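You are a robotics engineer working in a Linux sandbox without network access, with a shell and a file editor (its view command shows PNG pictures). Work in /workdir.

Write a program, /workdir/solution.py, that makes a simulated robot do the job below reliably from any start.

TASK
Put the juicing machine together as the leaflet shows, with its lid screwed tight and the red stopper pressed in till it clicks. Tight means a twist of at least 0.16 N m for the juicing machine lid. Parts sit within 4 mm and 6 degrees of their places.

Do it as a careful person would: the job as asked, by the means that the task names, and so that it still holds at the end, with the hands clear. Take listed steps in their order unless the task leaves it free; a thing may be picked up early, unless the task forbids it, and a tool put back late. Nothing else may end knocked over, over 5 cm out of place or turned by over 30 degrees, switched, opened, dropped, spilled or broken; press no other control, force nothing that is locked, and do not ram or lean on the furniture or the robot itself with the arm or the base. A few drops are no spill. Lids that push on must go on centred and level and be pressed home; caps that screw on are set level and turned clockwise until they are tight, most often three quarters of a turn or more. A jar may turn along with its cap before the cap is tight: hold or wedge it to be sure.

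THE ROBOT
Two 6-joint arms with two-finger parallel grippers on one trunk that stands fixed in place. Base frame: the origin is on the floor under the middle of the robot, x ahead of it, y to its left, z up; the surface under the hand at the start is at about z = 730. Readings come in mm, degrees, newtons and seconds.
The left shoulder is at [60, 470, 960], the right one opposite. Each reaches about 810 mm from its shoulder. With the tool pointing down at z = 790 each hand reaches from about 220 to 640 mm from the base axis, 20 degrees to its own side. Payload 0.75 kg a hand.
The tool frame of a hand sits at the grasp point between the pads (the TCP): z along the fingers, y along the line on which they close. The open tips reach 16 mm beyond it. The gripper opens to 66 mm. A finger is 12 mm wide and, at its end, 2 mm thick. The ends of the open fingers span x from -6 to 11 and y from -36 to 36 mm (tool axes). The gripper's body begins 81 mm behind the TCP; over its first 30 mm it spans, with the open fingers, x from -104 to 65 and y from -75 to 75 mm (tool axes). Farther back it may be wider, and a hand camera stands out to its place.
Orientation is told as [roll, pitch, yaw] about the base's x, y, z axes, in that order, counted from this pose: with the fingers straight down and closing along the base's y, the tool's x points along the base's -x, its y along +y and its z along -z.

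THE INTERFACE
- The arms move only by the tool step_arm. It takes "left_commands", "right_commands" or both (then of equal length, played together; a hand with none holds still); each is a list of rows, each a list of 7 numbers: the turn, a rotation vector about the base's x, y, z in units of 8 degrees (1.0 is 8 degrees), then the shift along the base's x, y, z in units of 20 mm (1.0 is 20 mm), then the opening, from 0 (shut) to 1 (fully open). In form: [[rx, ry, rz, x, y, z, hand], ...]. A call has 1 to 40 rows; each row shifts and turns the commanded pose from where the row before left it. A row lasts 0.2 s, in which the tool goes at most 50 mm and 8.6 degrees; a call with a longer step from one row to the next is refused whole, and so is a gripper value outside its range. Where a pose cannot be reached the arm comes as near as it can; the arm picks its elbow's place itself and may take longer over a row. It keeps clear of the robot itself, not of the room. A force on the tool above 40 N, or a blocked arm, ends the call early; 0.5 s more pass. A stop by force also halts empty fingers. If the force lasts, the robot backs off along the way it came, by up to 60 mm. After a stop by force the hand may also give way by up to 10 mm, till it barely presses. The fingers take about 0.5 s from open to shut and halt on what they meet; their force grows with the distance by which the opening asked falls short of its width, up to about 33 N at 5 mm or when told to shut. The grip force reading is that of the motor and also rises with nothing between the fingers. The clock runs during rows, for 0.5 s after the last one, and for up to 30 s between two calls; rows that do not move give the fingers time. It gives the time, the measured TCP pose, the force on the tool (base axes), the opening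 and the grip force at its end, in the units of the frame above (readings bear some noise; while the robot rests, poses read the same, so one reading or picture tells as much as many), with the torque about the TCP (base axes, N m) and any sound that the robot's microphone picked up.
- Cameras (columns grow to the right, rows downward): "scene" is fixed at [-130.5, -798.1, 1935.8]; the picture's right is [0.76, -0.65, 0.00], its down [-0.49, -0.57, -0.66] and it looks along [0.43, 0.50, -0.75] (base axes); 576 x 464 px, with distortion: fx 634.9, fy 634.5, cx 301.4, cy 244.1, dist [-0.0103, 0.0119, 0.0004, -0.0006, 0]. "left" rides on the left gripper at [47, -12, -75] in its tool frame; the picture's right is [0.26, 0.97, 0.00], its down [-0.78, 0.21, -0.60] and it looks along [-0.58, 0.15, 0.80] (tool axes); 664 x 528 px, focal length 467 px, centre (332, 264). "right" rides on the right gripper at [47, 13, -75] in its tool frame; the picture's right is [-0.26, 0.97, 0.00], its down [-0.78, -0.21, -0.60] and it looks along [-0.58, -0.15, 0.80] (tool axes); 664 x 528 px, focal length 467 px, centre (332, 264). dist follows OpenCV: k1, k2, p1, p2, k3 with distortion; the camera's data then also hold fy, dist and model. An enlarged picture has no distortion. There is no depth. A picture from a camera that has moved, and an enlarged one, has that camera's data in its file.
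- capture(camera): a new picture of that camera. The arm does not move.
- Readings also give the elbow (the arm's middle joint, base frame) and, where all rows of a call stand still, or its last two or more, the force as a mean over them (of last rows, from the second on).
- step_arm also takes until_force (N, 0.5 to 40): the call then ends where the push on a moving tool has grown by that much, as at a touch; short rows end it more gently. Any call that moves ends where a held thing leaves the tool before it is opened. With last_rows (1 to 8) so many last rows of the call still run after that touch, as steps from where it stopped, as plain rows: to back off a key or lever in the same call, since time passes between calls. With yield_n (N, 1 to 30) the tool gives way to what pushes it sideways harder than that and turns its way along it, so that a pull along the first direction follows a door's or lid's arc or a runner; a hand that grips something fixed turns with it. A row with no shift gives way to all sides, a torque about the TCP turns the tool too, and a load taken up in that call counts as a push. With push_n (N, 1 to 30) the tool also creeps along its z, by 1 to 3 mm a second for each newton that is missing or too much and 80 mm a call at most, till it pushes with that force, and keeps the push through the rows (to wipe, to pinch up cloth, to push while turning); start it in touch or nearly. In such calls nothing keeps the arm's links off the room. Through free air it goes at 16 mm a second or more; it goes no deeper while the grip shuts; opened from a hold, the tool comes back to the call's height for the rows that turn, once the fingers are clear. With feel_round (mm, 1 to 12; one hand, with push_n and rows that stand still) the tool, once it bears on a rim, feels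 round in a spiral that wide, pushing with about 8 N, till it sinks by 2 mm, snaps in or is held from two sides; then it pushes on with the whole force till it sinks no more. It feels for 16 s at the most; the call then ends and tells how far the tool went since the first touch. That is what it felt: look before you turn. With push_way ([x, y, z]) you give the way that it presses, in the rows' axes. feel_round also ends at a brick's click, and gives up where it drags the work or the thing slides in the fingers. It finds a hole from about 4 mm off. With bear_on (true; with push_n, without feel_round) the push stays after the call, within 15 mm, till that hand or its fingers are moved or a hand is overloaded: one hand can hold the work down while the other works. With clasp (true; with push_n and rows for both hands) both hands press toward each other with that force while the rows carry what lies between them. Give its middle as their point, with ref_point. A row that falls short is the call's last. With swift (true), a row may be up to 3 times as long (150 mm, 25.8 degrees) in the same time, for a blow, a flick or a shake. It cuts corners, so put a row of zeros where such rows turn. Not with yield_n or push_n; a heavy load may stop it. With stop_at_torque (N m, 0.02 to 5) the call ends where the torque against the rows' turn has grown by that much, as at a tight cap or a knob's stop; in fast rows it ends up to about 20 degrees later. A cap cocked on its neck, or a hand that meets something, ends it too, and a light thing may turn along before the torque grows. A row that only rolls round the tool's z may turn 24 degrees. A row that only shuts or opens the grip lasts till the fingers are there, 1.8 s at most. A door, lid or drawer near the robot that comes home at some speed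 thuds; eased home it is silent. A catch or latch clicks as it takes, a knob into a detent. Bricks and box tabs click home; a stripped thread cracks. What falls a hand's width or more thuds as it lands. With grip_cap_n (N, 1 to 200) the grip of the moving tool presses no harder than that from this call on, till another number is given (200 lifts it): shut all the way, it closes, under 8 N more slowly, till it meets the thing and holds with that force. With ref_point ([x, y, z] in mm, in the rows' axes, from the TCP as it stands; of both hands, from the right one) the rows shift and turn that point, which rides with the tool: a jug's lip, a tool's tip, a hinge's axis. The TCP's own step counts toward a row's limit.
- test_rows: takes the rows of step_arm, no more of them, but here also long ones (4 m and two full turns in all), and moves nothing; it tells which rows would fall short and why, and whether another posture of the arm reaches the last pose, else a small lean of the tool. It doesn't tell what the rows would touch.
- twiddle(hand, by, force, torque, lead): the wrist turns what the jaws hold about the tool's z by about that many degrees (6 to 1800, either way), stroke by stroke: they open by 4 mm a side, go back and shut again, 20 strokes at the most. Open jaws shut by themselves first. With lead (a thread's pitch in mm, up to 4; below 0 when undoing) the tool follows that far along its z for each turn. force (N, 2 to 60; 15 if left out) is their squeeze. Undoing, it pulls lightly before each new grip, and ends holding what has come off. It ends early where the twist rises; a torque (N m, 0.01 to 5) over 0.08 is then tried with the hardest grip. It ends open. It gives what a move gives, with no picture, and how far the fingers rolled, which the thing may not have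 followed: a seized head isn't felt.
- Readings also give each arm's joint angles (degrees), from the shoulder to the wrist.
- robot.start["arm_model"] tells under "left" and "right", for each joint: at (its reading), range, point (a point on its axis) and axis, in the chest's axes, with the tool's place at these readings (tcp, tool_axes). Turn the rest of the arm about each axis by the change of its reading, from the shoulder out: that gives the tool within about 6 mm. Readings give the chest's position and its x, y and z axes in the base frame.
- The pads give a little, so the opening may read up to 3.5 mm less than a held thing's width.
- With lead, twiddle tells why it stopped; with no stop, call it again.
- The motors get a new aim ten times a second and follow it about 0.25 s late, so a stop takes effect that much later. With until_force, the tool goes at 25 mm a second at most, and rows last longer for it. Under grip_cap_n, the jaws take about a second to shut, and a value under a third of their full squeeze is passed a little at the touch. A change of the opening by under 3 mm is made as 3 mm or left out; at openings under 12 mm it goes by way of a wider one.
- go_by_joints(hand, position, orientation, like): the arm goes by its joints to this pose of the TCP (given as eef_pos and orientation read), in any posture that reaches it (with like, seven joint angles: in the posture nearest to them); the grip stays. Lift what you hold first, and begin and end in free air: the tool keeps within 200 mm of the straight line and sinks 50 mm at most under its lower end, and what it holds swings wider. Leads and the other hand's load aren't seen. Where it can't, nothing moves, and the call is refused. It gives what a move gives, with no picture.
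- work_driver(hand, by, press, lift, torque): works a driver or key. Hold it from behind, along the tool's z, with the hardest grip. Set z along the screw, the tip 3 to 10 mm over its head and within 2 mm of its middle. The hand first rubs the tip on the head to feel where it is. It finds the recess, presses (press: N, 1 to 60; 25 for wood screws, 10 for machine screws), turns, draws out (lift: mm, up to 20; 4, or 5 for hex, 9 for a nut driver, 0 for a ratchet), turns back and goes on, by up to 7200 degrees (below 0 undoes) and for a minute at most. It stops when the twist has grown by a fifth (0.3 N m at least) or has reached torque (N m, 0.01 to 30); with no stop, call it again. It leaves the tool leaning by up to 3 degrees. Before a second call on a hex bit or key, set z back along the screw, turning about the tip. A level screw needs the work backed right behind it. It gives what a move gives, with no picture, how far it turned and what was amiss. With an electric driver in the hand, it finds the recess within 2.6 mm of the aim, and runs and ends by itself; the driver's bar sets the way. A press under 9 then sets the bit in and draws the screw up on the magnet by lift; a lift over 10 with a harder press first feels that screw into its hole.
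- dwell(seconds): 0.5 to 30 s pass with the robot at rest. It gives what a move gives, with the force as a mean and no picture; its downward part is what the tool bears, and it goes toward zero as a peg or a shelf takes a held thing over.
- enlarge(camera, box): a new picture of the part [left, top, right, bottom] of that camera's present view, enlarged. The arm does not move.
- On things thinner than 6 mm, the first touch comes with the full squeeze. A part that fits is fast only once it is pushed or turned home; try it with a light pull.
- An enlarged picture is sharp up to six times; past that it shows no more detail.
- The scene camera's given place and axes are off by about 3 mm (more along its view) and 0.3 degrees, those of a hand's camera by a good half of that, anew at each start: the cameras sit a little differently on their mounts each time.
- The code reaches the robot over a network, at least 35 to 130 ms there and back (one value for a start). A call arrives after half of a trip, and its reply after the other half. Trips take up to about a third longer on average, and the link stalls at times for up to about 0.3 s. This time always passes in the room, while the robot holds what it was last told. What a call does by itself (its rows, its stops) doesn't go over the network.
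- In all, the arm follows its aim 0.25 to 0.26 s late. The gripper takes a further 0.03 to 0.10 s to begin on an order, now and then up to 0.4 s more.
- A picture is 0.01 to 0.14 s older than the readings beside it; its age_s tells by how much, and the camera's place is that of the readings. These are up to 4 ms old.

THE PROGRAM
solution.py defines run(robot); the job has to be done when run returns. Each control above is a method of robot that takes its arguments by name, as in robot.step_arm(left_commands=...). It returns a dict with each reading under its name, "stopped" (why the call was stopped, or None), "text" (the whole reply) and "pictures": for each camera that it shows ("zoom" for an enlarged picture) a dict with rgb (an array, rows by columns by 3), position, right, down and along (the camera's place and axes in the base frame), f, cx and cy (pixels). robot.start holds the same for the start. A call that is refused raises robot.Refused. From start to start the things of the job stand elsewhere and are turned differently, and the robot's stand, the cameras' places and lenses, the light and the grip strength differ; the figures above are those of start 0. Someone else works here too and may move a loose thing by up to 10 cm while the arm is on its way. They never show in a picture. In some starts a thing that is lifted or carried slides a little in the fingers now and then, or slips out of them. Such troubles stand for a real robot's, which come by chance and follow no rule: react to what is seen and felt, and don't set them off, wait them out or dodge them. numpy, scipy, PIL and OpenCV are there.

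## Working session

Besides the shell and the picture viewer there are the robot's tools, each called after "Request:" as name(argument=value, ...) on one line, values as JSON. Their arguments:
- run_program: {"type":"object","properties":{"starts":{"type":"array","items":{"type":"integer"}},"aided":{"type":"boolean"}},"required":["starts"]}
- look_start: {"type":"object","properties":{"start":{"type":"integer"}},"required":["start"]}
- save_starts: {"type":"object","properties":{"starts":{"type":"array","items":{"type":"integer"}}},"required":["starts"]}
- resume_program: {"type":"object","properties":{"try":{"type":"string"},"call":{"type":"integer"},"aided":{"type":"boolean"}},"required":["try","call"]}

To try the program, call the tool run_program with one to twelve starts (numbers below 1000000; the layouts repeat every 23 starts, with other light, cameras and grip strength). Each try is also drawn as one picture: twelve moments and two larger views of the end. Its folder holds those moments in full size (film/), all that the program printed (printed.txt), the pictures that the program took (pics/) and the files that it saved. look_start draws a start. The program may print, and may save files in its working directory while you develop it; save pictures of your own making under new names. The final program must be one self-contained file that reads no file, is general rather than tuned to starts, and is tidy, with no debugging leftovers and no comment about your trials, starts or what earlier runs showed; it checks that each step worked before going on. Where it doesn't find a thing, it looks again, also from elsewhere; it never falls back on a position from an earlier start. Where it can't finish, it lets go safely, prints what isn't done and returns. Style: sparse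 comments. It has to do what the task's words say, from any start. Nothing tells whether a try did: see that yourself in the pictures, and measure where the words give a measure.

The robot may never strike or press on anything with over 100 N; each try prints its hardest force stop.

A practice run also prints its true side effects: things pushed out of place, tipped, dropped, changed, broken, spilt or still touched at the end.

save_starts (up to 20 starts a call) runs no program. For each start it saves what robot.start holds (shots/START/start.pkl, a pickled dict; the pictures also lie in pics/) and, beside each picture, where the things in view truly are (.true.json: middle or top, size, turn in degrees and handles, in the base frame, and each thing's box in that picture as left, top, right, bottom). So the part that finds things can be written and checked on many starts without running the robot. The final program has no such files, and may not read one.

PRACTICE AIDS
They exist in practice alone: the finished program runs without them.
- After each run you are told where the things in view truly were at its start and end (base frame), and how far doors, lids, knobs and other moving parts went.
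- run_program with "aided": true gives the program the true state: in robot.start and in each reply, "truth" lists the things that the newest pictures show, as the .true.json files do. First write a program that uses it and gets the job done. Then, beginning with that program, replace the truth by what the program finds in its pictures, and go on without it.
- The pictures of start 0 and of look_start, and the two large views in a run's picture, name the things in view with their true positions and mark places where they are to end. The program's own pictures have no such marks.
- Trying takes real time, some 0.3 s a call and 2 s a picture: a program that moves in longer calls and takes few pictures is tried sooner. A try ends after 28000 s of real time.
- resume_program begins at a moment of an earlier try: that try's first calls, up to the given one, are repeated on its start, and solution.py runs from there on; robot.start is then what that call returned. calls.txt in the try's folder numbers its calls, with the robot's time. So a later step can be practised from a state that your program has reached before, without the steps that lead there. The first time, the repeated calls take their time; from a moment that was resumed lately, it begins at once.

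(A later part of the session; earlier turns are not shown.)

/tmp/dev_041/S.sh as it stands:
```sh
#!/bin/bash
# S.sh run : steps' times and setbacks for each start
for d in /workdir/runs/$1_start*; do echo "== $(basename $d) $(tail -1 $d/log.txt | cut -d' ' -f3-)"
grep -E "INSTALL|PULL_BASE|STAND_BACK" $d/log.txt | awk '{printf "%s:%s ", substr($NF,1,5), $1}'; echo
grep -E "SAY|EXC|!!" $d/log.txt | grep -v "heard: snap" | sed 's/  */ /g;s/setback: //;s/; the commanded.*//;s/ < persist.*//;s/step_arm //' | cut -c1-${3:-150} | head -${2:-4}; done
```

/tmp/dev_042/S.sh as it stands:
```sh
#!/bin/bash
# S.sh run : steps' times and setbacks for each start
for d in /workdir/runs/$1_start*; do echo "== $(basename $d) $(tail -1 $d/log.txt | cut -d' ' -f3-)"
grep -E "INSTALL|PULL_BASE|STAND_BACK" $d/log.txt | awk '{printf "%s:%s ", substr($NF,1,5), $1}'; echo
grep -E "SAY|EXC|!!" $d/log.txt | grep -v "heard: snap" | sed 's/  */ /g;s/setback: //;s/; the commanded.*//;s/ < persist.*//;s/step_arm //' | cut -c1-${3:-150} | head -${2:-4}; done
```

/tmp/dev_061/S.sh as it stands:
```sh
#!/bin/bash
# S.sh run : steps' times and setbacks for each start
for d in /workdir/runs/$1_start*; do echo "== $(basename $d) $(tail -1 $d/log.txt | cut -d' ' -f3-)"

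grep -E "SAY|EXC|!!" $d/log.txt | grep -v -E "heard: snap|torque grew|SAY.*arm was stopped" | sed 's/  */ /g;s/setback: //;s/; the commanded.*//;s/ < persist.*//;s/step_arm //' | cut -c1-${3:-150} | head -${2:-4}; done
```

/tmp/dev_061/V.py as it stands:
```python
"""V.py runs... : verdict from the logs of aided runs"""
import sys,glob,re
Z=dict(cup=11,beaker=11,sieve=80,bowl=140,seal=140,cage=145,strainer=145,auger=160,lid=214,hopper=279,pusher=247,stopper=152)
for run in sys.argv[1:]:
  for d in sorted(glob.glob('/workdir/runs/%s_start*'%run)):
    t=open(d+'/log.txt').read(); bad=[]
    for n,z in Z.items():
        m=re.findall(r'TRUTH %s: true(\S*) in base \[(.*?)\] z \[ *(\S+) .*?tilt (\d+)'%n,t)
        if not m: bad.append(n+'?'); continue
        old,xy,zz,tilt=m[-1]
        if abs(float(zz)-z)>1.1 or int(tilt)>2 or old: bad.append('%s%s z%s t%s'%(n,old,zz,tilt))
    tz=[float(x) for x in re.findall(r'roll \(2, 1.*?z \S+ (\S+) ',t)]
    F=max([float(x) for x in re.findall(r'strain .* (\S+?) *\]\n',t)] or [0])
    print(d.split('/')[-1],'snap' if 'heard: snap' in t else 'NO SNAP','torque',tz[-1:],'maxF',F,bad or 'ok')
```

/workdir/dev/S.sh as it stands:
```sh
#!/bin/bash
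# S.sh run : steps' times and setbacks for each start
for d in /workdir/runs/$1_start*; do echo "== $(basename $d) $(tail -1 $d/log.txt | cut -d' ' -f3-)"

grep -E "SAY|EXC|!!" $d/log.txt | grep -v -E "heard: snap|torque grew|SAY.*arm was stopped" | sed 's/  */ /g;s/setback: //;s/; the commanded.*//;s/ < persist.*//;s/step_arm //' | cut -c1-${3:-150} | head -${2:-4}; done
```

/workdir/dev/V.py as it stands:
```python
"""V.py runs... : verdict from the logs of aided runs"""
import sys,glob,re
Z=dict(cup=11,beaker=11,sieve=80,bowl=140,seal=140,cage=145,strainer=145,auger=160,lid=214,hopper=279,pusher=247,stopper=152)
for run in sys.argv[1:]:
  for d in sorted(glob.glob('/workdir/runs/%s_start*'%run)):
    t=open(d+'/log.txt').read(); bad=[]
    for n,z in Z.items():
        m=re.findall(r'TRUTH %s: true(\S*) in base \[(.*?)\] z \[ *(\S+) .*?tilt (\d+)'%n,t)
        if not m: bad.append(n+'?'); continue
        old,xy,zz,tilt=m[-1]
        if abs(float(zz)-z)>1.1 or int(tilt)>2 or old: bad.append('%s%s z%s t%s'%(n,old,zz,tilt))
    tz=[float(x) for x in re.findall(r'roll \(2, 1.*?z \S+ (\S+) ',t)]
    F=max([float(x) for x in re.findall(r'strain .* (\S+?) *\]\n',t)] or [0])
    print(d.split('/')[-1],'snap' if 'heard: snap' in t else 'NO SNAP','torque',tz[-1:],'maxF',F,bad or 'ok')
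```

Request:
run_program(starts=[145,149,150,154,138,157,159,156,141,146], aided=true)

```text
start 145: the program ran to its end; ended at 947 s after 859 calls; force stops 0; side effects: none; picture: runs/063_start145/film.png
truly, at the start (base frame, mm): juicing machine base middle [507.0, 45.0, 823.0], turned -88.0 degrees; pulp cup middle [518.0, -380.0, 782.0], turned -94.0 degrees; juice beaker middle [531.0, -181.0, 782.0], turned -94.0 degrees; froth sieve middle [300.0, -164.0, 745.0], turned -30.0 degrees; juicing bowl middle [614.0, 420.0, 777.0], turned -94.0 degrees; shaft seal middle [448.0, -180.0, 744.0], turned 92.0 degrees; wiper cage middle [654.0, -214.0, 766.0], turned -94.0 degrees; strainer basket middle [645.0, -363.0, 772.0], turned -94.0 degrees; juicing auger middle [507.0, 272.0, 775.0], turned -94.0 degrees; feed hopper middle [632.0, 263.0, 757.0], turned -94.0 degrees; food pusher middle [414.0, 312.0, 780.0], turned -11.0 degrees; juicing machine lid middle [449.0, 439.0, 775.0], turned -94.0 degrees; spout stopper middle [423.0, -415.0, 746.0], turned 22.0 degrees; juicing machine fittings tray middle [550.0, -282.0, 734.0], turned -94.0 degrees; juicing machine parts tray middle [535.0, 360.0, 734.0], turned -94.0 degrees
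truly, at the end (base frame, mm): juicing machine base middle [335.0, 44.0, 823.0], turned -92.0 degrees; pulp cup middle [274.0, 118.0, 789.0], turned 17.0 degrees; juice beaker middle [268.0, -25.0, 788.0], turned -156.0 degrees; froth sieve middle [269.0, -25.0, 825.0], turned 33.0 degrees; juicing bowl middle [355.0, 44.0, 912.0], turned -95.0 degrees; feed hopper middle [374.0, 42.0, 1031.0], turned -93.0 degrees; food pusher middle [373.0, 42.0, 1022.0], turned -179.0 degrees; juicing machine lid middle [374.0, 42.0, 985.0], turned 169.0 degrees; spout stopper middle [279.0, -13.0, 898.0], turned 175.0 degrees

start 149: the program ran to its end; ended at 955 s after 835 calls; force stops 0; side effects: none; picture: runs/063_start149/film.png
truly, at the start (base frame, mm): juicing machine base middle [508.0, 33.0, 823.0], turned -90.0 degrees; pulp cup middle [435.0, -379.0, 782.0], turned -100.0 degrees; juice beaker middle [520.0, -165.0, 782.0], turned -90.0 degrees; froth sieve middle [435.0, -265.0, 750.0], turned -90.0 degrees; juicing bowl middle [619.0, 430.0, 777.0], turned -90.0 degrees; shaft seal middle [420.0, -155.0, 744.0], turned -90.0 degrees; wiper cage middle [645.0, -190.0, 766.0], turned -90.0 degrees; strainer basket middle [647.0, -380.0, 772.0], turned -28.0 degrees; juicing auger middle [523.0, 275.0, 775.0], turned -90.0 degrees; feed hopper middle [648.0, 275.0, 757.0], turned -90.0 degrees; food pusher middle [257.0, 220.0, 775.0], turned -54.0 degrees; juicing machine lid middle [453.0, 438.0, 775.0], turned -90.0 degrees; spout stopper middle [260.0, -190.0, 741.0], turned -121.0 degrees; juicing machine fittings tray middle [545.0, -265.0, 734.0], turned -90.0 degrees
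truly, at the end (base frame, mm): juicing machine base middle [340.0, 46.0, 823.0], turned -93.0 degrees; pulp cup middle [278.0, 122.0, 789.0], turned 66.0 degrees; juice beaker middle [272.0, -21.0, 788.0], turned 179.0 degrees; froth sieve middle [273.0, -20.0, 825.0], turned -97.0 degrees; juicing bowl middle [361.0, 46.0, 912.0], turned -95.0 degrees; feed hopper middle [381.0, 44.0, 1031.0], turned -154.0 degrees; food pusher middle [380.0, 43.0, 1022.0], turned 34.0 degrees; juicing machine lid middle [380.0, 44.0, 985.0], turned 25.0 degrees; spout stopper middle [284.0, -10.0, 898.0], turned 174.0 degrees; juicing machine fittings tray middle [545.0, -265.0, 734.0], turned -90.0 degrees

start 150: the program ran to its end; ended at 1027 s after 927 calls; force stops 0; side effects: none; picture: runs/063_start150/film.png
truly, at the start (base frame, mm): juicing machine base middle [523.0, 51.0, 823.0], turned -88.0 degrees; pulp cup middle [543.0, -376.0, 782.0], turned -87.0 degrees; juice beaker middle [531.0, -176.0, 782.0], turned -87.0 degrees; froth sieve middle [452.0, -281.0, 750.0], turned -87.0 degrees; juicing bowl middle [614.0, 450.0, 777.0], turned -93.0 degrees; shaft seal middle [271.0, -120.0, 740.0], turned -14.0 degrees; wiper cage middle [657.0, -194.0, 766.0], turned -87.0 degrees; strainer basket middle [666.0, -344.0, 772.0], turned -87.0 degrees; juicing auger middle [510.0, 299.0, 775.0], turned -93.0 degrees; feed hopper middle [635.0, 293.0, 757.0], turned -93.0 degrees; food pusher middle [408.0, 324.0, 780.0], turned -93.0 degrees; juicing machine lid middle [448.0, 465.0, 775.0], turned -93.0 degrees; spout stopper middle [413.0, -193.0, 746.0], turned 136.0 degrees; juicing machine parts tray middle [537.0, 388.0, 734.0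], turned -93.0 degrees
truly, at the end (base frame, mm): juicing machine base middle [335.0, 43.0, 823.0], turned -92.0 degrees; pulp cup middle [273.0, 119.0, 789.0], turned -142.0 degrees; juice beaker middle [267.0, -25.0, 788.0], turned 178.0 degrees; froth sieve middle [268.0, -24.0, 825.0], turned 100.0 degrees; juicing bowl middle [355.0, 44.0, 912.0], turned -94.0 degrees; feed hopper middle [374.0, 42.0, 1031.0], turned -80.0 degrees; food pusher middle [375.0, 42.0, 1022.0], turned 117.0 degrees; juicing machine lid middle [374.0, 42.0, 985.0], turned 113.0 degrees; spout stopper middle [280.0, -14.0, 898.0], turned -155.0 degrees

start 154: the program ran to its end; ended at 966 s after 863 calls; force stops 0; side effects: none; picture: runs/063_start154/film.png
truly, at the start (base frame, mm): juicing machine base middle [498.0, 96.0, 823.0], turned -94.0 degrees; pulp cup middle [520.0, -315.0, 782.0], turned -90.0 degrees; juice beaker middle [520.0, -115.0, 782.0], turned -90.0 degrees; froth sieve middle [435.0, -215.0, 750.0], turned -90.0 degrees; juicing bowl middle [615.0, 504.0, 777.0], turned -87.0 degrees; shaft seal middle [323.0, -215.0, 740.0], turned 109.0 degrees; wiper cage middle [645.0, -140.0, 766.0], turned -90.0 degrees; strainer basket middle [645.0, -290.0, 772.0], turned -90.0 degrees; juicing auger middle [528.0, 365.0, 775.0], turned -179.0 degrees; feed hopper middle [651.0, 350.0, 757.0], turned -87.0 degrees; food pusher middle [422.0, 360.0, 780.0], turned -87.0 degrees; juicing machine lid middle [448.0, 504.0, 775.0], turned -87.0 degrees; spout stopper middle [448.0, -143.0, 746.0], turned -103.0 degrees; juicing machine fittings tray middle [545.0, -215.0, 734.0], turned -90.0 degrees
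truly, at the end (base frame, mm): juicing machine base middle [322.0, 53.0, 823.0], turned -95.0 degrees; pulp cup middle [264.0, 129.0, 789.0], turned -33.0 degrees; juice beaker middle [252.0, -12.0, 788.0], turned -117.0 degrees; froth sieve middle [253.0, -11.0, 825.0], turned 176.0 degrees; juicing bowl middle [342.0, 53.0, 912.0], turned -96.0 degrees; feed hopper middle [361.0, 50.0, 1031.0], turned -155.0 degrees; food pusher middle [361.0, 50.0, 1022.0], turned 102.0 degrees; juicing machine lid middle [361.0, 50.0, 985.0], turned 12.0 degrees; spout stopper middle [264.0, -2.0, 898.0], turned -81.0 degrees; juicing machine fittings tray middle [545.0, -215.0, 734.0], turned -90.0 degrees

start 138: the program ran to its end; ended at 926 s after 884 calls; force stops 0; side effects: none; picture: runs/063_start138/film.png
truly, at the start (base frame, mm): juicing machine base middle [484.0, -5.0, 823.0], turned -84.0 degrees; pulp cup middle [399.0, -449.0, 782.0], turned 63.0 degrees; juice beaker middle [476.0, -228.0, 782.0], turned -90.0 degrees; froth sieve middle [392.0, -329.0, 750.0], turned -90.0 degrees; juicing bowl middle [564.0, 390.0, 777.0], turned -87.0 degrees; shaft seal middle [484.0, -332.0, 744.0], turned -49.0 degrees; wiper cage middle [601.0, -253.0, 766.0], turned -90.0 degrees; strainer basket middle [602.0, -403.0, 772.0], turned -90.0 degrees; juicing auger middle [477.0, 229.0, 775.0], turned -87.0 degrees; feed hopper middle [602.0, 236.0, 757.0], turned -87.0 degrees; food pusher middle [359.0, 240.0, 780.0], turned 98.0 degrees; juicing machine lid middle [398.0, 388.0, 775.0], turned -87.0 degrees; spout stopper middle [255.0, -331.0, 741.0], turned -58.0 degrees; juicing machine fittings tray middle [502.0, -328.0,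 734.0], turned -90.0 degrees
truly, at the end (base frame, mm): juicing machine base middle [326.0, -37.0, 823.0], turned -93.0 degrees; pulp cup middle [264.0, 38.0, 789.0], turned -89.0 degrees; juice beaker middle [257.0, -106.0, 788.0], turned 37.0 degrees; froth sieve middle [257.0, -105.0, 825.0], turned -39.0 degrees; juicing bowl middle [347.0, -37.0, 912.0], turned -95.0 degrees; feed hopper middle [365.0, -39.0, 1031.0], turned -139.0 degrees; food pusher middle [366.0, -38.0, 1022.0], turned 152.0 degrees; juicing machine lid middle [366.0, -39.0, 985.0], turned -138.0 degrees; spout stopper middle [270.0, -93.0, 898.0], turned -99.0 degrees; juicing machine parts tray middle [494.0, 320.0, 734.0], turned -87.0 degrees

start 157: the program ran to its end; ended at 1000 s after 911 calls; force stops 0; side effects: none; picture: runs/063_start157/film.png
truly, at the start (base frame, mm): juicing machine base middle [451.0, 10.0, 823.0], turned -90.0 degrees; pulp cup middle [484.0, -429.0, 782.0], turned -89.0 degrees; juice beaker middle [479.0, -229.0, 782.0], turned -89.0 degrees; froth sieve middle [396.0, -331.0, 750.0], turned -89.0 degrees; juicing bowl middle [569.0, 380.0, 777.0], turned -90.0 degrees; shaft seal middle [264.0, -312.0, 740.0], turned -36.0 degrees; wiper cage middle [605.0, -251.0, 766.0], turned -89.0 degrees; strainer basket middle [608.0, -401.0, 772.0], turned -89.0 degrees; juicing auger middle [424.0, 253.0, 775.0], turned -101.0 degrees; feed hopper middle [598.0, 225.0, 757.0], turned -90.0 degrees; food pusher middle [247.0, 243.0, 775.0], turned 29.0 degrees; juicing machine lid middle [403.0, 388.0, 775.0], turned -90.0 degrees; spout stopper middle [373.0, -411.0, 746.0], turned -173.0 degrees; juicing machine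 fittings tray middle [506.0, -328.0, 734.0], turned -89.0 degrees; juicing machine parts tray middle [495.0, 315.0, 734.0], turned -90.0 degrees
truly, at the end (base frame, mm): juicing machine base middle [325.0, -41.0, 823.0], turned -91.0 degrees; pulp cup middle [263.0, 34.0, 789.0], turned -6.0 degrees; juice beaker middle [260.0, -110.0, 788.0], turned -113.0 degrees; froth sieve middle [261.0, -110.0, 825.0], turned 155.0 degrees; juicing bowl middle [346.0, -40.0, 912.0], turned -94.0 degrees; feed hopper middle [366.0, -42.0, 1031.0], turned 150.0 degrees; food pusher middle [365.0, -42.0, 1022.0], turned 105.0 degrees; juicing machine lid middle [365.0, -41.0, 985.0], turned 27.0 degrees; spout stopper middle [271.0, -98.0, 898.0], turned -66.0 degrees; juicing machine parts tray middle [495.0, 315.0, 734.0], turned -90.0 degrees; juicing machine fittings tray middle [506.0, -328.0, 734.0], turned -89.0 degrees

start 159: the program ran to its end; ended at 1327 s after 1270 calls; force stops 0; side effects: none; picture: runs/063_start159/film.png
truly, at the start (base frame, mm): juicing machine base middle [493.0, 0.0, 823.0], turned -93.0 degrees; pulp cup middle [490.0, -418.0, 782.0], turned -89.0 degrees; juice beaker middle [486.0, -218.0, 782.0], turned -89.0 degrees; froth sieve middle [262.0, -196.0, 745.0], turned -132.0 degrees; juicing bowl middle [569.0, 380.0, 777.0], turned -90.0 degrees; shaft seal middle [484.0, -305.0, 744.0], turned 76.0 degrees; wiper cage middle [612.0, -241.0, 766.0], turned -89.0 degrees; strainer basket middle [640.0, -410.0, 772.0], turned -164.0 degrees; juicing auger middle [473.0, 225.0, 775.0], turned -90.0 degrees; feed hopper middle [598.0, 225.0, 757.0], turned -90.0 degrees; food pusher middle [370.0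, 245.0, 780.0], turned -90.0 degrees; juicing machine lid middle [403.0, 388.0, 775.0], turned -90.0 degrees; spout stopper middle [415.0, -441.0, 746.0], turned -31.0 degrees; juicing machine fittings tray middle [513.0, -318.0, 734.0], turned -89.0 degrees; juicing machine parts tray middle [495.0, 315.0, 734.0], turned -90.0 degrees
truly, at the end (base frame, mm): juicing machine base middle [326.0, -39.0, 823.0], turned -92.0 degrees; pulp cup middle [265.0, 34.0, 789.0], turned 95.0 degrees; juice beaker middle [259.0, -107.0, 788.0], turned 131.0 degrees; froth sieve middle [260.0, -106.0, 825.0], turned 105.0 degrees; juicing bowl middle [347.0, -39.0, 912.0], turned -95.0 degrees; feed hopper middle [365.0, -41.0, 1031.0], turned 164.0 degrees; food pusher middle [366.0, -41.0, 1022.0], turned 172.0 degrees; juicing machine lid middle [366.0, -41.0, 985.0], turned -143.0 degrees; spout stopper middle [270.0, -95.0, 898.0], turned -95.0 degrees; juicing machine parts tray middle [495.0, 315.0, 734.0], turned -90.0 degrees

start 156: the program ran to its end; ended at 918 s after 835 calls; force stops 0; side effects: none; picture: runs/063_start156/film.png
truly, at the start (base frame, mm): juicing machine base middle [534.0, 56.0, 823.0], turned -89.0 degrees; pulp cup middle [541.0, -413.0, 782.0], turned -88.0 degrees; juice beaker middle [535.0, -213.0, 782.0], turned -88.0 degrees; froth sieve middle [453.0, -316.0, 750.0], turned -88.0 degrees; juicing bowl middle [608.0, 465.0, 777.0], turned -89.0 degrees; shaft seal middle [290.0, -153.0, 740.0], turned -43.0 degrees; wiper cage middle [661.0, -235.0, 766.0], turned -88.0 degrees; strainer basket middle [665.0, -385.0, 772.0], turned -88.0 degrees; juicing auger middle [514.0, 309.0, 775.0],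 turned -89.0 degrees; feed hopper middle [639.0, 310.0, 757.0], turned -89.0 degrees; food pusher middle [416.0, 349.0, 780.0], turned -161.0 degrees; juicing machine lid middle [442.0, 471.0, 775.0], turned -89.0 degrees; spout stopper middle [449.0, -392.0, 746.0], turned -129.0 degrees; juicing machine fittings tray middle [563.0, -313.0, 734.0], turned -88.0 degrees
truly, at the end (base frame, mm): juicing machine base middle [333.0, 46.0, 823.0], turned -94.0 degrees; pulp cup middle [275.0, 122.0, 789.0], turned -60.0 degrees; juice beaker middle [265.0, -20.0, 788.0], turned 176.0 degrees; froth sieve middle [266.0, -20.0, 825.0], turned 10.0 degrees; juicing bowl middle [354.0, 45.0, 912.0], turned -96.0 degrees; feed hopper middle [373.0, 42.0, 1031.0], turned -95.0 degrees; food pusher middle [373.0, 42.0, 1022.0], turned -14.0 degrees; juicing machine lid middle [373.0, 43.0, 985.0], turned 115.0 degrees; spout stopper middle [276.0, -9.0, 898.0], turned -171.0 degrees

start 141: the program ran to its end; ended at 1066 s after 926 calls; force stops 0; side effects: none; picture: runs/063_start141/film.png
truly, at the start (base frame, mm): juicing machine base middle [529.0, -61.0, 823.0], turned -88.0 degrees; pulp cup middle [470.0, -465.0, 782.0], turned -90.0 degrees; juice beaker middle [470.0, -265.0, 782.0], turned -90.0 degrees; froth sieve middle [385.0, -365.0, 750.0], turned -90.0 degrees; juicing bowl middle [562.0, 375.0, 777.0], turned -86.0 degrees; shaft seal middle [252.0, -454.0, 740.0], turned -86.0 degrees; wiper cage middle [595.0, -290.0, 766.0], turned -90.0 degrees; strainer basket middle [618.0, -467.0, 772.0], turned 34.0 degrees; juicing auger middle [477.0, 213.0, 775.0], turned -86.0 degrees; feed hopper middle [602.0,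 222.0, 757.0], turned -86.0 degrees; food pusher middle [373.0, 226.0, 780.0], turned -86.0 degrees; juicing machine lid middle [396.0, 371.0, 775.0], turned -86.0 degrees; spout stopper middle [269.0, -250.0, 741.0], turned -76.0 degrees; juicing machine fittings tray middle [495.0, -365.0, 734.0], turned -90.0 degrees
truly, at the end (base frame, mm): juicing machine base middle [315.0, -38.0, 823.0], turned -96.0 degrees; pulp cup middle [260.0, 41.0, 789.0], turned 87.0 degrees; juice beaker middle [243.0, -102.0, 788.0], turned -12.0 degrees; froth sieve middle [243.0, -101.0, 825.0], turned 130.0 degrees; juicing bowl middle [336.0, -39.0, 912.0], turned -98.0 degrees; feed hopper middle [355.0, -42.0, 1031.0], turned 162.0 degrees; food pusher middle [354.0, -42.0, 1022.0], turned 11.0 degrees; juicing machine lid middle [355.0, -42.0, 985.0], turned 26.0 degrees; spout stopper middle [256.0, -91.0, 898.0], turned -117.0 degrees; juicing machine parts tray middle [493.0, 304.0, 734.0], turned -86.0 degrees

start 146: the program ran to its end; ended at 978 s after 884 calls; force stops 0; side effects: none; picture: runs/063_start146/film.png
truly, at the start (base frame, mm): juicing machine base middle [486.0, -56.0, 823.0], turned -87.0 degrees; pulp cup middle [491.0, -472.0, 782.0], turned -87.0 degrees; juice beaker middle [480.0, -272.0, 782.0], turned -87.0 degrees; froth sieve middle [401.0, -377.0, 750.0], turned -87.0 degrees; juicing bowl middle [569.0, 330.0, 777.0], turned -90.0 degrees; shaft seal middle [379.0, -268.0, 744.0], turned -87.0 degrees; wiper cage middle [606.0, -290.0, 766.0], turned -87.0 degrees; strainer basket middle [615.0, -440.0, 772.0], turned -87.0 degrees; juicing auger middle [473.0, 175.0, 775.0], turned -90.0 degrees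; feed hopper middle [598.0, 175.0, 757.0], turned -90.0 degrees; food pusher middle [349.0, 202.0, 780.0], turned -119.0 degrees; juicing machine lid middle [403.0, 338.0, 775.0], turned -90.0 degrees; spout stopper middle [267.0, -266.0, 741.0], turned 88.0 degrees; juicing machine fittings tray middle [511.0, -371.0, 734.0], turned -87.0 degrees
truly, at the end (base frame, mm): juicing machine base middle [322.0, -39.0, 823.0], turned -98.0 degrees; pulp cup middle [268.0, 41.0, 789.0], turned 146.0 degrees; juice beaker middle [249.0, -101.0, 788.0], turned 132.0 degrees; froth sieve middle [249.0, -102.0, 825.0], turned 20.0 degrees; juicing bowl middle [343.0, -41.0, 912.0], turned -99.0 degrees; feed hopper middle [361.0, -45.0, 1031.0], turned -128.0 degrees; food pusher middle [362.0, -44.0, 1022.0], turned 24.0 degrees; juicing machine lid middle [361.0, -45.0, 985.0], turned -159.0 degrees; spout stopper middle [262.0, -92.0, 898.0], turned 171.0 degrees; juicing machine parts tray middle [495.0, 265.0, 734.0], turned -90.0 degrees; juicing machine fittings tray middle [511.0, -371.0, 734.0], turned -87.0 degrees
```

```bash
cd /workdir; cp /tmp/solution_063.py solution.py; rm -rf /tmp/dev_063; cp -r dev /tmp/dev_063; python3 dev/V.py 063; bash dev/S.sh 063 8 170
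```

```text
063_start138 snap torque [0.39] maxF 26.1 ok
063_start141 snap torque [0.58] maxF 29.6 ok
063_start145 snap torque [0.46] maxF 21.9 ok
063_start146 snap torque [0.57] maxF 29.6 ok
063_start149 snap torque [0.53] maxF 24.4 ok
063_start150 snap torque [0.45] maxF 24.9 ok
063_start154 snap torque [0.45] maxF 23.3 ok
063_start156 snap torque [0.45] maxF 23.2 ok
063_start157 snap torque [0.41] maxF 26.8 ok
063_start159 snap torque [0.48] maxF 25.7 ok
== 063_start138 #884 cpu 110 mem 352
== 063_start141 cpu 111 mem 331
== 063_start145 #859 cpu 107 mem 335
== 063_start146 #884 cpu 113 mem 321
 892 #815 SAY the stopper is not where it was approach:286 < pick:293 < bring:671 < install:735 < next_part:797 < attempt:786
== 063_start149 #835 cpu 110 mem 347
 449 #394 SAY the cage is not where it was approach:286 < pick:293 < bring:671 < install:735 < next_part:797 < attempt:786
== 063_start150 cpu 115 mem 331
 109 #78 SAY the cup is not where it was approach:286 < pick:293 < bring:671 < install:735 < next_part:797 < attempt:786
== 063_start154 #863 cpu 115 mem 339
 90 #69 SAY the base is not where it was confirm:130 < pull_base:641 < place_base:562 < install:732 < next_part:797 < attempt:786
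== 063_start156 #835 cpu 110 mem 344
 105 #77 SAY the cup is not where it was approach:282 < pick:293 < bring:671 < install:735 < next_part:797 < attempt:786
== 063_start157 cpu 112 mem 344
== 063_start159 cpu 144 mem 347
 523 #522 SAY the bowl does not go in lower:370 < bring:672 < install:735 < next_part:797 < attempt:786
 530 #528 SAY the left hand cannot reach so far reach:208 < set_aside:423 < recover:770 < attempt:786
 967 #941 !! stopped in row 6 (left hand): the held thing left the tool
 993 #961 !! stopped in row 5 (left hand): the held thing left the tool
```

```bash
cd /workdir; awk '/INSTALL bowl/{f=1} /CHECKPOINT bowl/{f=0} f' runs/063_start159/log.txt | grep -v -E "look|strain|nudge|reach|jaws" | cut -c1-175 | sed 's/  */ /g' | head -48; echo ----; grep -n -B8 -A10 "SAY the base" runs/063_start154/log.txt | cut -c1-175 | sed 's/  */ /g'
```

```text
 284 #235 INSTALL bowl
 284 #235 pull [-9. 59. 0.] 10.7 base [367. -37. 730.4] -2.3 true [363. -40.] -2.0 [array([ 0.6, -1.4, -0.3]), array([ 0.5, 0.1, -1.8])]
 284 #235 pull [0. 0. 0.] 1.9 base [367. -37. 730.4] -2.3 true [363. -40.] -2.0 [array([ 0.6, -1.4, -0.3]), array([ 0.5, 0.1, -1.8])]
 284 #235 INSPECT bowl
 289 #237 refind bowl True [591. 383.5 735.5] tilt 0 | true [569.0, 380.0, 777.0] 0
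 289 #237 choose bowl cost 0.0 z at pick [ 0.02 -0.02 -1. ] put [ 0.02 -0.02 -1. ] [325. 9. 950.]
 289 #237 WATCH right bowl
 295 #240 PICK left bowl
 295 #240 APPROACH left bowl
 301 #243 free bowl 0.53 in base [188.1 428.4] z 5.9 | true in base [190.7 427.2] z [ 5. 90.] tilt 0 yaw 2
 304 #247 free bowl 0.53 in base [187.9 428.1] z 6.1 | true in base [190.7 427.2] z [ 5. 90.] tilt 0 yaw 2
 310 #253 held bowl 0.60 in base [182.2 429.4] z 29.5 F [ 1.5 0.8 -5.5] | true in base [185.7 429. ] z [ 24. 118.] tilt 2 yaw 2
 310 #253 LOWER left
 317 #257 held bowl 0.71 in base [-27.9 7.9] z 214.7 off 12.1 z 74.7 tilt 0.7 F [ 1.7 -2.6 -1.1] | true in base [-25.8 8.4] z [212. 300.] tilt 1 yaw 0
 326 #266 held bowl 0.72 in base [-19.8 -1. ] z 163.0 off 2.2 z 23.0 tilt 0.5 F [ 3.5 -4.3 -3.5] | true in base [-18.5 -0.3] z [162. 248.] tilt 0 yaw 0
 335 #278 held bowl 0.72 in base [-18.5 0.1] z 152.0 off 0.2 z 12.0 tilt 0.4 F [-2.5 3.3 -5.2] | true in base [-16.5 0.7] z [150. 237.] tilt 0 yaw 0
 338 #283 held bowl 0.72 in base [-18. -0.1] z 164.1 off 0.4 z 24.1 tilt 0.2 F [-2.2 2.9 -4.8] | true in base [-16.5 0.7] z [163. 249.] tilt 0 yaw 0
 350 #297 held bowl 0.77 in base [-18.1 -2.1] z 153.9 off 2.9 z 13.9 tilt 0.8 F [-4.2 5. -2.9] | true in base [-16.4 -1.3] z [152. 240.] tilt 1 yaw 0
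 355 #304 held bowl 0.73 in base [-17.6 -3.5] z 164.0 off 3.8 z 24.0 tilt 0.1 F [ 4.8 -7.3 -1.2] | true in base [-16.4 -3.3] z [164. 249.] tilt 0 yaw 0
 365 #317 held bowl 0.72 in base [-18.2 -0.1] z 151.2 off 1.4 z 11.2 tilt 1.5 F [-2.2 1.7 -2.1] | true in base [-16.5 0.7] z [148. 238.] tilt 1 yaw 0
 368 #322 held bowl 0.76 in base [-17.3 -0.6] z 162.4 off 0.8 z 22.4 tilt 0.8 F [-3.4 5.5 -3.4] | true in base [-15.5 -0.2] z [160. 249.] tilt 1 yaw 0
 377 #333 held bowl 0.72 in base [-17.8 0.3] z 157.1 off 0.6 z 17.1 tilt 0.1 F [-1. 1.6 -4.6] | true in base [-16.5 0.7] z [156. 242.] tilt 0 yaw 0
 383 #341 held bowl 0.71 in base [-18.9 -2. ] z 166.0 off 2.4 z 26.0 tilt 0.4 F [ 0.3 0.4 -2.6] | true in base [-17.4 -1.3] z [165. 251.] tilt 0 yaw 0
 393 #353 held bowl 0.76 in base [-18.9 -3.7] z 156.3 off 4.1 z 16.3 tilt 0.3 F [-0.6 1.1 2.3] | true in base [-17.4 -3.3] z [156. 242.] tilt 0 yaw 0
 397 #360 held bowl 0.71 in base [-15.6 -2.9] z 163.0 off 4.6 z 23.0 tilt 0.7 F [ 0.4 0.3 -1.1] | true in base [-14.4 -2.2] z [161. 249.] tilt 1 yaw 0
 410 #375 held bowl 0.73 in base [-16.3 -1. ] z 153.4 off 6.6 z 13.4 tilt 6.2 F [-5.2 8.8 4.8] | true in base [-14.4 -1.2] z [143. 247.] tilt 6 yaw -1
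 416 #382 held bowl 0.69 in base [-21.3 1.1] z 158.0 off 6.8 z 18.0 tilt 4.9 F [ 0.1 1.5 -0.6] | true in base [-19.5 1.6] z [150. 253.] tilt 5 yaw 1
 429 #396 held bowl 0.73 in base [-18.6 -0.7] z 152.7 off 1.1 z 12.7 tilt 1.3 F [-2.5 3.2 -5. ] | true in base [-16.5 -0.3] z [150. 240.] tilt 1 yaw 0
 432 #401 held bowl 0.73 in base [-19.6 -2.6] z 164.6 off 3.1 z 24.6 tilt 0.4 F [ 0.6 -0.8 -4. ] | true in base [-18.4 -2.3] z [164. 250.] tilt 0 yaw 0
 442 #414 held bowl 0.76 in base [-19.3 -4.9] z 157.0 off 5.5 z 17.0 tilt 0.4 F [-0.2 0.6 -2.5] | true in base [-17.3 -4.3] z [156. 242.] tilt 0 yaw 0
 447 #421 held bowl 0.75 in base [-15.2 0.3] z 164.0 off 3.4 z 24.0 tilt 0.3 F [ 2.7 -3.8 -2.7] | true in base [-13.5 0.8] z [163. 249.] tilt 0 yaw 0
 459 #436 held bowl 0.73 in base [-18.4 -0.1] z 151.1 off 1.2 z 11.1 tilt 1.6 F [-3.1 6.1 -1.3] | true in base [-16.5 0.7] z [147. 238.] tilt 2 yaw 0
 463 #442 held bowl 0.71 in base [-21.1 -0.2] z 160.0 off 3.8 z 20.0 tilt 1.6 F [-0.2 0. -3. ] | true in base [-19.5 0.6] z [157. 248.] tilt 2 yaw 0
 473 #454 held bowl 0.79 in base [-18.4 -3.1] z 155.1 off 3.8 z 15.1 tilt 0.6 F [-0.3 1.2 -1.2] | true in base [-16.4 -2.3] z [154. 240.] tilt 0 yaw 0
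 477 #460 held bowl 0.74 in base [-17.7 -2.7] z 161.4 off 2.9 z 21.4 tilt 0.2 F [-3.6 6.5 -4.4] | true in base [-16.4 -2.3] z [161. 247.] tilt 0 yaw 0
 486 #471 held bowl 0.74 in base [-15.7 -4.9] z 155.8 off 6.7 z 15.8 tilt 1.2 F [-4.1 7.8 1.5] | true in base [-14.3 -4.2] z [153. 242.] tilt 1 yaw 0
 489 #477 held bowl 0.75 in base [-16.9 0.4] z 162.3 off 1.2 z 22.3 tilt 1.1 F [ 2. -1.3 -0.4] | true in base [-15.5 0.8] z [160. 249.] tilt 1 yaw 0
 498 #488 held bowl 0.74 in base [-16.8 -1. ] z 161.9 off 2.2 z 21.9 tilt 0.6 F [ 0.1 -0.9 -1.7] | true in base [-15.5 -0.2] z [161. 247.] tilt 1 yaw 0
 503 #495 held bowl 0.75 in base [-18.9 -0.7] z 163.0 off 0.8 z 23.0 tilt 0.6 F [ 1.1 -2.7 -2.4] | true in base [-17.5 -0.3] z [161. 248.] tilt 1 yaw 0
 512 #506 held bowl 0.75 in base [-18.7 -4.3] z 156.9 off 4.7 z 16.9 tilt 0.3 F [-2.2 4.4 0.7] | true in base [-16.4 -3.3] z [156. 242.] tilt 0 yaw 0
 515 #512 held bowl 0.73 in base [-15.5 -2.1] z 162.6 off 4.1 z 22.6 tilt 0.6 F [-0.2 0.4 -1.6] | true in base [-13.4 -1.2] z [161. 248.] tilt 1 yaw 0
 523 #522 held bowl 0.75 in base [-17.8 -0.9] z 152.6 off 3.0 z 12.6 tilt 2.3 F [-7. 11.4 5.2] | true in base [-15.5 -0.2] z [147. 241.] tilt 2 yaw 0
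 523 #522 SAY setback: the bowl does not go in lower:370 < bring:672 < install:735 < next_part:797 < attempt:786
 525 #523 SET_ASIDE left
 530 #526 held bowl 0.25 in base [161.7 101.3] z 22.3 F [-4.4 10.3 3.2] | true in base [148.2 96.5] z [-25. 183.] tilt 42 yaw -10
 530 #528 held bowl 0.00 in base [161.8 101.4] z 22.7 F [-4.4 10.3 3.2] | true in base [148.2 96.5] z [-25. 183.] tilt 42 yaw -10
 532 #529 SET_ASIDE left
 537 #532 held bowl 0.23 in base [186.7 426.7] z 38.6 F [-0.5 0.3 -1.4] | true in base [174. 419.6] z [ 1. 161.] tilt 23 yaw -3
----
```

```bash
cd /workdir; awk '/INSTALL bowl/{f=1} /CHECKPOINT bowl/{f=0} f' runs/063_start159/log.txt | grep -v -E "look|jaws" | cut -c1-175 | sed 's/  */ /g' > /tmp/b.txt; sed -n 14,52p /tmp/b.txt; echo ...; grep -n "SAY" /tmp/b.txt; awk '/SAY setback: the bowl does/{f=1} f' /tmp/b.txt | head -40 | cut -c1-150; echo ----; grep -B8 -A10 "SAY.*the base" runs/063_start154/log.txt | cut -c1-175 | sed 's/  */ /g'
```

```text
 310 #253 held bowl 0.60 in base [182.2 429.4] z 29.5 F [ 1.5 0.8 -5.5] | true in base [185.7 429. ] z [ 24. 118.] tilt 2 yaw 2
 310 #253 LOWER left
 317 #257 held bowl 0.71 in base [-27.9 7.9] z 214.7 off 12.1 z 74.7 tilt 0.7 F [ 1.7 -2.6 -1.1] | true in base [-25.8 8.4] z [212. 300.] tilt 1 yaw 0
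 321 #259 reach left [-0.2 0.2 2.1] [-0. -0.2 -0.1]
 326 #263 reach left [ 0.6 -0.8 -0.6] [ 0. -0.3 -0. ]
 326 #266 held bowl 0.72 in base [-19.8 -1. ] z 163.0 off 2.2 z 23.0 tilt 0.5 F [ 3.5 -4.3 -3.5] | true in base [-18.5 -0.3] z [162. 248.] tilt 0 yaw 0
 330 #270 reach left [0.2 0.5 0.3] [0.4 0. 0. ]
 331 #271 nudge left z 236.6 [ 0.8 -0.4 0.9] [ 0.2 -0.2 0.1] [ 4.9 -6.2 -0.6]
 332 #272 nudge left z 236.6 [ 0.5 0.2 -3.1] [ 0.3 -0.1 0.1] [ 2.4 -3.6 -2.2]
 333 #273 nudge left z 232.7 [-0.2 -0.2 -2.1] [0.1 0.3 0. ] [ 2.6 -4.9 0.4]
 334 #274 nudge left z 231.8 [ 0.3 -0.6 -4.2] [ 0.1 0.3 -0.1] [ 1.3 -1.3 -0.1]
 335 #278 held bowl 0.72 in base [-18.5 0.1] z 152.0 off 0.2 z 12.0 tilt 0.4 F [-2.5 3.3 -5.2] | true in base [-16.5 0.7] z [150. 237.] tilt 0 yaw 0
 338 #280 reach left [-0.4 -1.1 -1.3] [ 0.4 0.1 -0.1]
 338 #283 held bowl 0.72 in base [-18. -0.1] z 164.1 off 0.4 z 24.1 tilt 0.2 F [-2.2 2.9 -4.8] | true in base [-16.5 0.7] z [163. 249.] tilt 0 yaw 0
 345 #289 reach left [ 0.9 0.3 -0.7] [ 0.2 0.4 -0. ]
 346 #290 nudge left z 240.9 [ 0.4 1.4 -2.5] [0.5 0.2 0.1] [ 2. -2.1 -1.1]
 347 #291 nudge left z 238.4 [ 0.2 1.2 -3.1] [0.6 0.2 0.1] [ 2.9 -3.5 -1.4]
 348 #292 nudge left z 234.2 [-0.1 0.8 -1.9] [0.5 0.2 0.1] [ 2.2 -4. -1.9]
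 349 #293 nudge left z 234.0 [-0.8 1.1 -4.7] [0.6 0.3 0. ] [ 1.8 -2.3 0. ]
 350 #297 held bowl 0.77 in base [-18.1 -2.1] z 153.9 off 2.9 z 13.9 tilt 0.8 F [-4.2 5. -2.9] | true in base [-16.4 -1.3] z [152. 240.] tilt 1 yaw 0
 355 #301 reach left [-0.6 0.9 -1.1] [0.5 0.3 0.2]
 355 #304 held bowl 0.73 in base [-17.6 -3.5] z 164.0 off 3.8 z 24.0 tilt 0.1 F [ 4.8 -7.3 -1.2] | true in base [-16.4 -3.3] z [164. 249.] tilt 0 yaw 0
 358 #307 reach left [ 0.9 -0.7 0.2] [0.5 0.2 0. ]
 359 #308 nudge left z 239.3 [ 1.1 -1.9 -2. ] [-0. 0.1 0. ] [-2.3 4. -2.7]
 360 #309 nudge left z 234.0 [ 0.7 -1. 0.3] [0.3 0.3 0.1] [ 0.3 -1.2 0.2]
 361 #310 nudge left z 232.1 [ 0.4 -0.6 -0.8] [ 0.3 0.3 -0. ] [-0.2 3. 2.4]
 362 #311 nudge left z 229.1 [ 0.5 -2.2 -0.8] [-0. 0.1 0. ] [-0.5 3.2 6.7]
 363 #312 nudge left z 227.8 [ 0.5 -2.6 -2.5] [ 0.1 0.1 -0. ] [-2.2 3.9 9.7]
 364 #313 nudge left z 228.3 [ 0.4 -2.5 -6. ] [ 0.2 0.2 -0.1] [-7.4 13. 3.4]
 365 #317 held bowl 0.72 in base [-18.2 -0.1] z 151.2 off 1.4 z 11.2 tilt 1.5 F [-2.2 1.7 -2.1] | true in base [-16.5 0.7] z [148. 238.] tilt 1 yaw 0
 368 #319 reach left [-0.2 0.5 -0.2] [-0.1 0.3 -0.1]
 368 #322 held bowl 0.76 in base [-17.3 -0.6] z 162.4 off 0.8 z 22.4 tilt 0.8 F [-3.4 5.5 -3.4] | true in base [-15.5 -0.2] z [160. 249.] tilt 1 yaw 0
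 373 #326 reach left [ 0.5 -0. -1.7] [0.4 0.2 0.1]
 374 #327 nudge left z 237.4 [ 0.3 -0.1 2.2] [ 0.4 0.2 -0.2] [ 4.8 -8.1 -1.9]
 375 #328 nudge left z 237.6 [ 0.4 -0.2 -2.8] [ 0.3 0.3 -0.2] [ 1.5 -1.5 -3.4]
 376 #329 nudge left z 237.4 [ 0.1 0.2 -5.6] [ 0.6 0.3 -0.2] [ 3.2 -5.4 -0.8]
 377 #333 held bowl 0.72 in base [-17.8 0.3] z 157.1 off 0.6 z 17.1 tilt 0.1 F [-1. 1.6 -4.6] | true in base [-16.5 0.7] z [156. 242.] tilt 0 yaw 0
 383 #338 reach left [-0. 0.1 -2.8] [ 0.4 0.2 -0. ]
 383 #341 held bowl 0.71 in base [-18.9 -2. ] z 166.0 off 2.4 z 26.0 tilt 0.4 F [ 0.3 0.4 -2.6] | true in base [-17.4 -1.3] z [165. 251.] tilt 0 yaw 0
...
130: 523 #522 SAY setback: the bowl does not go in lower:370 < bring:672 < install:735 < next_part:797 < attempt:786
134: 530 #528 SAY setback: the left hand cannot reach so far reach:208 < set_aside:423 < recover:770 < attempt:786
 523 #522 SAY setback: the bowl does not go in lower:370 < bring:672 < install:735 < next_part:797 < attempt:786
 525 #523 SET_ASIDE left
 530 #526 held bowl 0.25 in base [161.7 101.3] z 22.3 F [-4.4 10.3 3.2] | true in base [148.2 96.5] z [-25. 183.] tilt 42 yaw -10
 530 #528 held bowl 0.00 in base [161.8 101.4] z 22.7 F [-4.4 10.3 3.2] | true in base [148.2 96.5] z [-25. 183.] tilt 42 yaw -10
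 530 #528 SAY setback: the left hand cannot reach so far reach:208 < set_aside:423 < recover:770 < attempt:786
 532 #529 SET_ASIDE left
 537 #532 held bowl 0.23 in base [186.7 426.7] z 38.6 F [-0.5 0.3 -1.4] | true in base [174. 419.6] z [ 1. 161.] tilt 23 yaw -3
 537 #534 held bowl 0.48 in base [171.7 421.4] z 34.9 F [-0.5 0.3 -1.4] | true in base [174. 419.6] z [ 1. 161.] tilt 23 yaw -3
 548 #539 reach left [-0.3 0.5 -0.6] [-0.3 -0. -0.4]
 549 #540 nudge left z 88.7 [ 1. 0.4 -0.1] [0.3 1.3 0.5] [ 3.6 0.3 -4.7]
 550 #541 nudge left z 86.4 [ 1.7 0.7 -0.8] [ 0.2 -0.1 0.2] [-4. 0.7 -0.9]
 551 #542 nudge left z 83.7 [ 1.3 0.4 -1.1] [-0. -0.2 0.3] [-3.3 1.1 -0.8]
 552 #543 nudge left z 82.4 [-0.8 1. -2.8] [-0.2 -0. 0.9] [-4.2 0.9 2.7]
 553 #544 nudge left z 81.2 [-2.4 1.2 -4.5] [-0.1 0.4 1. ] [-2.2 -0.5 5. ]
 554 #545 RELEASE left
 557 #547 INSTALL bowl
 557 #547 pull [-14. 64. 0.] 10.7 base [367.7 -37.6 730.5] -2.3 true [363. -40.] -2.0 [array([ 0. , 0. , -1.9]), array([ 0.6, -0.2, 1.1])]
 557 #547 pull [0. 0. 0.] 1.7 base [367.7 -37.6 730.5] -2.3 true [363. -40.] -2.0 [array([ 0. , 0. , -1.9]), array([ 0.6, -0.2, 1.1])]
 557 #547 INSPECT bowl
 564 #550 refind bowl True [573.4 385.1 734.9] tilt 0 | true [550.0, 387.0, 777.0] 0
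 564 #550 choose bowl cost 0.0 z at pick [ 0.01 -0.03 -1. ] put [ 0.01 -0.02 -1. ] [339. 18. 950.]
 564 #550 WATCH right bowl
 564 #551 PICK left bowl
 564 #551 APPROACH left bowl
 572 #554 free bowl 0.54 in base [169.3 434.1] z 5.2 | true in base [171.5 433.6] z [ 5. 90.] tilt 0 yaw -7
 575 #556 reach left [ 0.5 -0.8 -0.2] [-0. -0.1 0.4]
 575 #558 free bowl 0.57 in base [169.2 434.1] z 5.1 | true in base [171.5 433.6] z [ 5. 90.] tilt 0 yaw -7
 579 #561 reach left [0.8 0.2 0.6] [ 0.2 -0.5 -0.1]
 582 #565 held bowl 0.62 in base [168.1 435.6] z 31.4 F [-0.1 0. -4.8] | true in base [170.4 435.5] z [ 27. 121.] tilt 2 yaw -5
 582 #565 LOWER left
 588 #569 held bowl 0.76 in base [-25.9 9.4] z 205.5 off 12.0 z 65.5 tilt 0.9 F [-3.8 5.6 -5.6] | true in base [-24.8 9.4] z [203. 292.] tilt 1 yaw 0
 591 #570 reach left [-0. -1.3 -0.4] [ 0.3 0.3 -0.1]
 593 #571 reach left [-0.4 0.3 -0.1] [ 0.3 0. -0.2]
 593 #574 held bowl 0.71 in base [-18. -1.9] z 162.9 off 2.1 z 22.9 tilt 0.0 F [ 1. -0.4 -0.8] | true in base [-16.4 -1.3] z [163. 248.] tilt 0 yaw 0
 595 #575 reach left [-0.1 -0.1 -0.2] [-0.2 -0.2 0.1]
 596 #576 nudge left z 240.3 [ 0.2 -0.4 -1.6] [-0.4 -0.2 0.1] [ 0.4 0.6 -1.6]
 597 #577 nudge left z 237.8 [ 0. 0. -2.1] [-0.4 -0.2 0. ] [-0.5 0.5 -0.6]
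 598 #578 nudge left z 233.5 [ 0.1 -0.6 -0.8] [-0.6 -0.2 -0. ] [ 0.8 0.5 -0.9]
 598 #579 nudge left z 229.2 [-0.5 -0.1 0.4] [-0.4 -0.2 -0.3] [ 0.9 0. -0.5]
 600 #580 nudge left z 225.3 [-0.4 0. 0.5] [-0.3 -0.1 0. ] [ 0.4 -0.8 -0.5]
----
 82 #61 pull [11. 22. 0.] 18.0 base [349.2 33. 729.1] 0.4 true [353. 39.] -4.0 [array([-8.9, -6.3, 0.9]), array([ 0.2, 0.1, -0.8])]
 85 #63 look scene beake:52 cup:35 sieve:41 seal:56 cage:41 strai:39 pushe:49 left:47 right:39 base?20
 85 #64 look right beake:92 bowl:29 cage:13 hoppe:50 left:27 right:63 base?0
 85 #64 pull [-2. 4. 0.] 41.8 base [369.4 35.2 729. ] 2.5 true [370. 46.] -4.0 [array([-10.1, 0.5, -2.9]), array([-0.1, -0.1, -0.1])]
 88 #66 jaws 26 -> 25.9 0.0
 90 #68 look right beake:91 bowl:53 cage:13 auger:46 lid:69 hoppe:61 pushe:35 left:28 right:61 base?0
 90 #69 look scene beake:50 cup:44 sieve:65 seal:57 cage:40 strai:43 auger:45 pushe:52 left:42 right:41 base?0
 90 #69 free base 0.00 in base [-38.2 0. ] z -0.0 | true in base [-37.5 0. ] z [ 0. 186.] tilt 0 yaw 0
 90 #69 SAY setback: the base is not where it was confirm:130 < pull_base:641 < place_base:562 < install:732 < next_part:797 < attempt:786
 90 #69 INSPECT base
 92 #70 jaws 66.0 -> 65.9 0.0
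 98 #72 look left beake:49 cup:49 sieve:56 seal:65 cage:29 strai:50 stopp:49 left:23 right:45 base?0
 98 #72 refind base True [356.1 49.8 729.7] tilt 0 | true [322.0, 53.0, 823.0] 0
 98 #72 REVIEW
 98 #72 INSTALL cup
 98 #72 pull [15. 2. 0.] 1.4 base [356.1 49.8 729.7] -4.6 true [359. 50.] -5.0 [array([ 3. , -4.2, 0.9]), array([-0.6, -0.3, 0.5])]
 98 #72 pull [ 9. -90. 0.] 66.8 base [356.1 49.8 729.7] -4.6 true [359. 50.] -5.0 [array([ 3. , -4.2, 0.9]), array([-0.6, -0.3, 0.5])]
 98 #72 INSPECT cup
 102 #74 look right sieve:72 cage:62 strai:61 stopp:59 right:56 cup:48
```

```bash
cd /workdir; sed -n 1,98p dev/p2_shapes.py | grep -n -i -E -A7 '"base"|"bowl"|def base|def bowl' | head -50
```

```text
17:def base_shape():
18-    half = [(-153, 105), (-148, 117), (-136, 121.6), (-55, 121.6), (58.3, 62.8), (71, 47), (76.5, 22)]
19-    outline = half + [(x, -y) for x, y in half[::-1]]
20-    seats = [tuple(polar(RING_RADIUS, side)[:2]) for side in (JUICE_SIDE, PULP_SIDE)]
21-    solids = [Hull([(x, y, z) for x, y in outline for z in (0, 10)]),
22-              Lathe([(66, 10), (69.4, 22), (69.4, DECK), (9.6, DECK), (9.6, 156), (7.3, 157), (7.3, 183), (0, 186)]),
23-              Lathe([(69.4, DECK), (69.4, 156), (65, 156), (65, DECK)])]
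24-    solids += [Lathe([(42.5, 10), (42.5, 15), (39, 15), (39, 10)], at) for at in seats]
--
32:def bowl_shape():
33-    pulp, juice = ((62, 115), (-10.5, 10.5), (1.2, 21.5), PULP_SIDE), ((62, 99), (-10.5, 10.5), (1.2, 16.5), JUICE_SIDE)
34-    x, y, _ = polar(SPOUT_RADIUS, JUICE_SIDE)
35-    solids = [Lathe([(15.5, 0), (62.5, 0), (64.5, 85), (61.5, 85), (59, 5), (15.5, 5), (15.5, 0)], opaque=False),
36-              Hull(box(*pulp)), Hull(box(*juice)),
37-              Lathe([(7, 0), (11.5, 0), (11.5, SPOUT_TOP), (7, SPOUT_TOP), (7, 0)], (x, y))]
38-    rings = [(64.7, 84.7), (61.5, 85), (62.3, 0.8), (58.5, 5.3), (15.5, 2.7),
39-             (11.6, 24.2, x, y), (7.2, 24.1, x, y), (11.2, -0.5, x, y)]
--
54:    "base": base_shape(),
55-    "beaker": Shape([Lathe(CUP_PROFILE, opaque=False)],
56-                    [(43, 95), (40, 95), (41.8, 72), (40.5, 51.8), (39, 29.8), (36.4, 0), (33.9, 4.5)],
57-                    [(36.5, 0, 43, 95)], contrast=0.5),
58-    "cup": Shape([Lathe(CUP_PROFILE)], [(42.9, 95), (40, 95), (36.5, 0.5)], [(36.3, 0, 42.8, 95)]),
59-    "sieve": Shape([Lathe([(0, 0), (25, 0), (38, 17), (38.5, 26.5), (46, 26.5), (46, 31), (35.5, 31), (34, 18),
60-                           (23.5, 2.5), (0, 2.5)])],
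61-                   [(46, 31), (35.5, 31.1), (45.8, 26.6), (34, 18), (38, 17), (25, 0)], [(25, 0, 37, 16)]),
62:    "bowl": bowl_shape(),
63-    "seal": Shape([Lathe([(10.5, 1.5), (15, 0), (15, 5), (18.6, 5), (19, 19), (10.5, 19), (10.5, 1.5)])],
64-                  [(19, 19), (10.5, 19.1), (18.6, 5), (15.2, 0), (10.7, 1.7)],
65-                  [(18.8, 5, 19, 19), (15.4, 0.5, 15.4, 5)]),
66-    "cage": cage_shape(),
67-    "strainer": Shape([Lathe([(30, 0), (39, 1), (39, 8), (50.5, 67.5), (59, 67.5), (59.3, 74), (48.8, 74),
68-                              (47.5, 65.5), (37, 8), (30, 8), (30, 0)])],
69-                      [(59.3, 74), (48.8, 74), (58.8, 67.5), (47.5, 65.5), (38.7, 7.5), (39.2, 1.4)],
```

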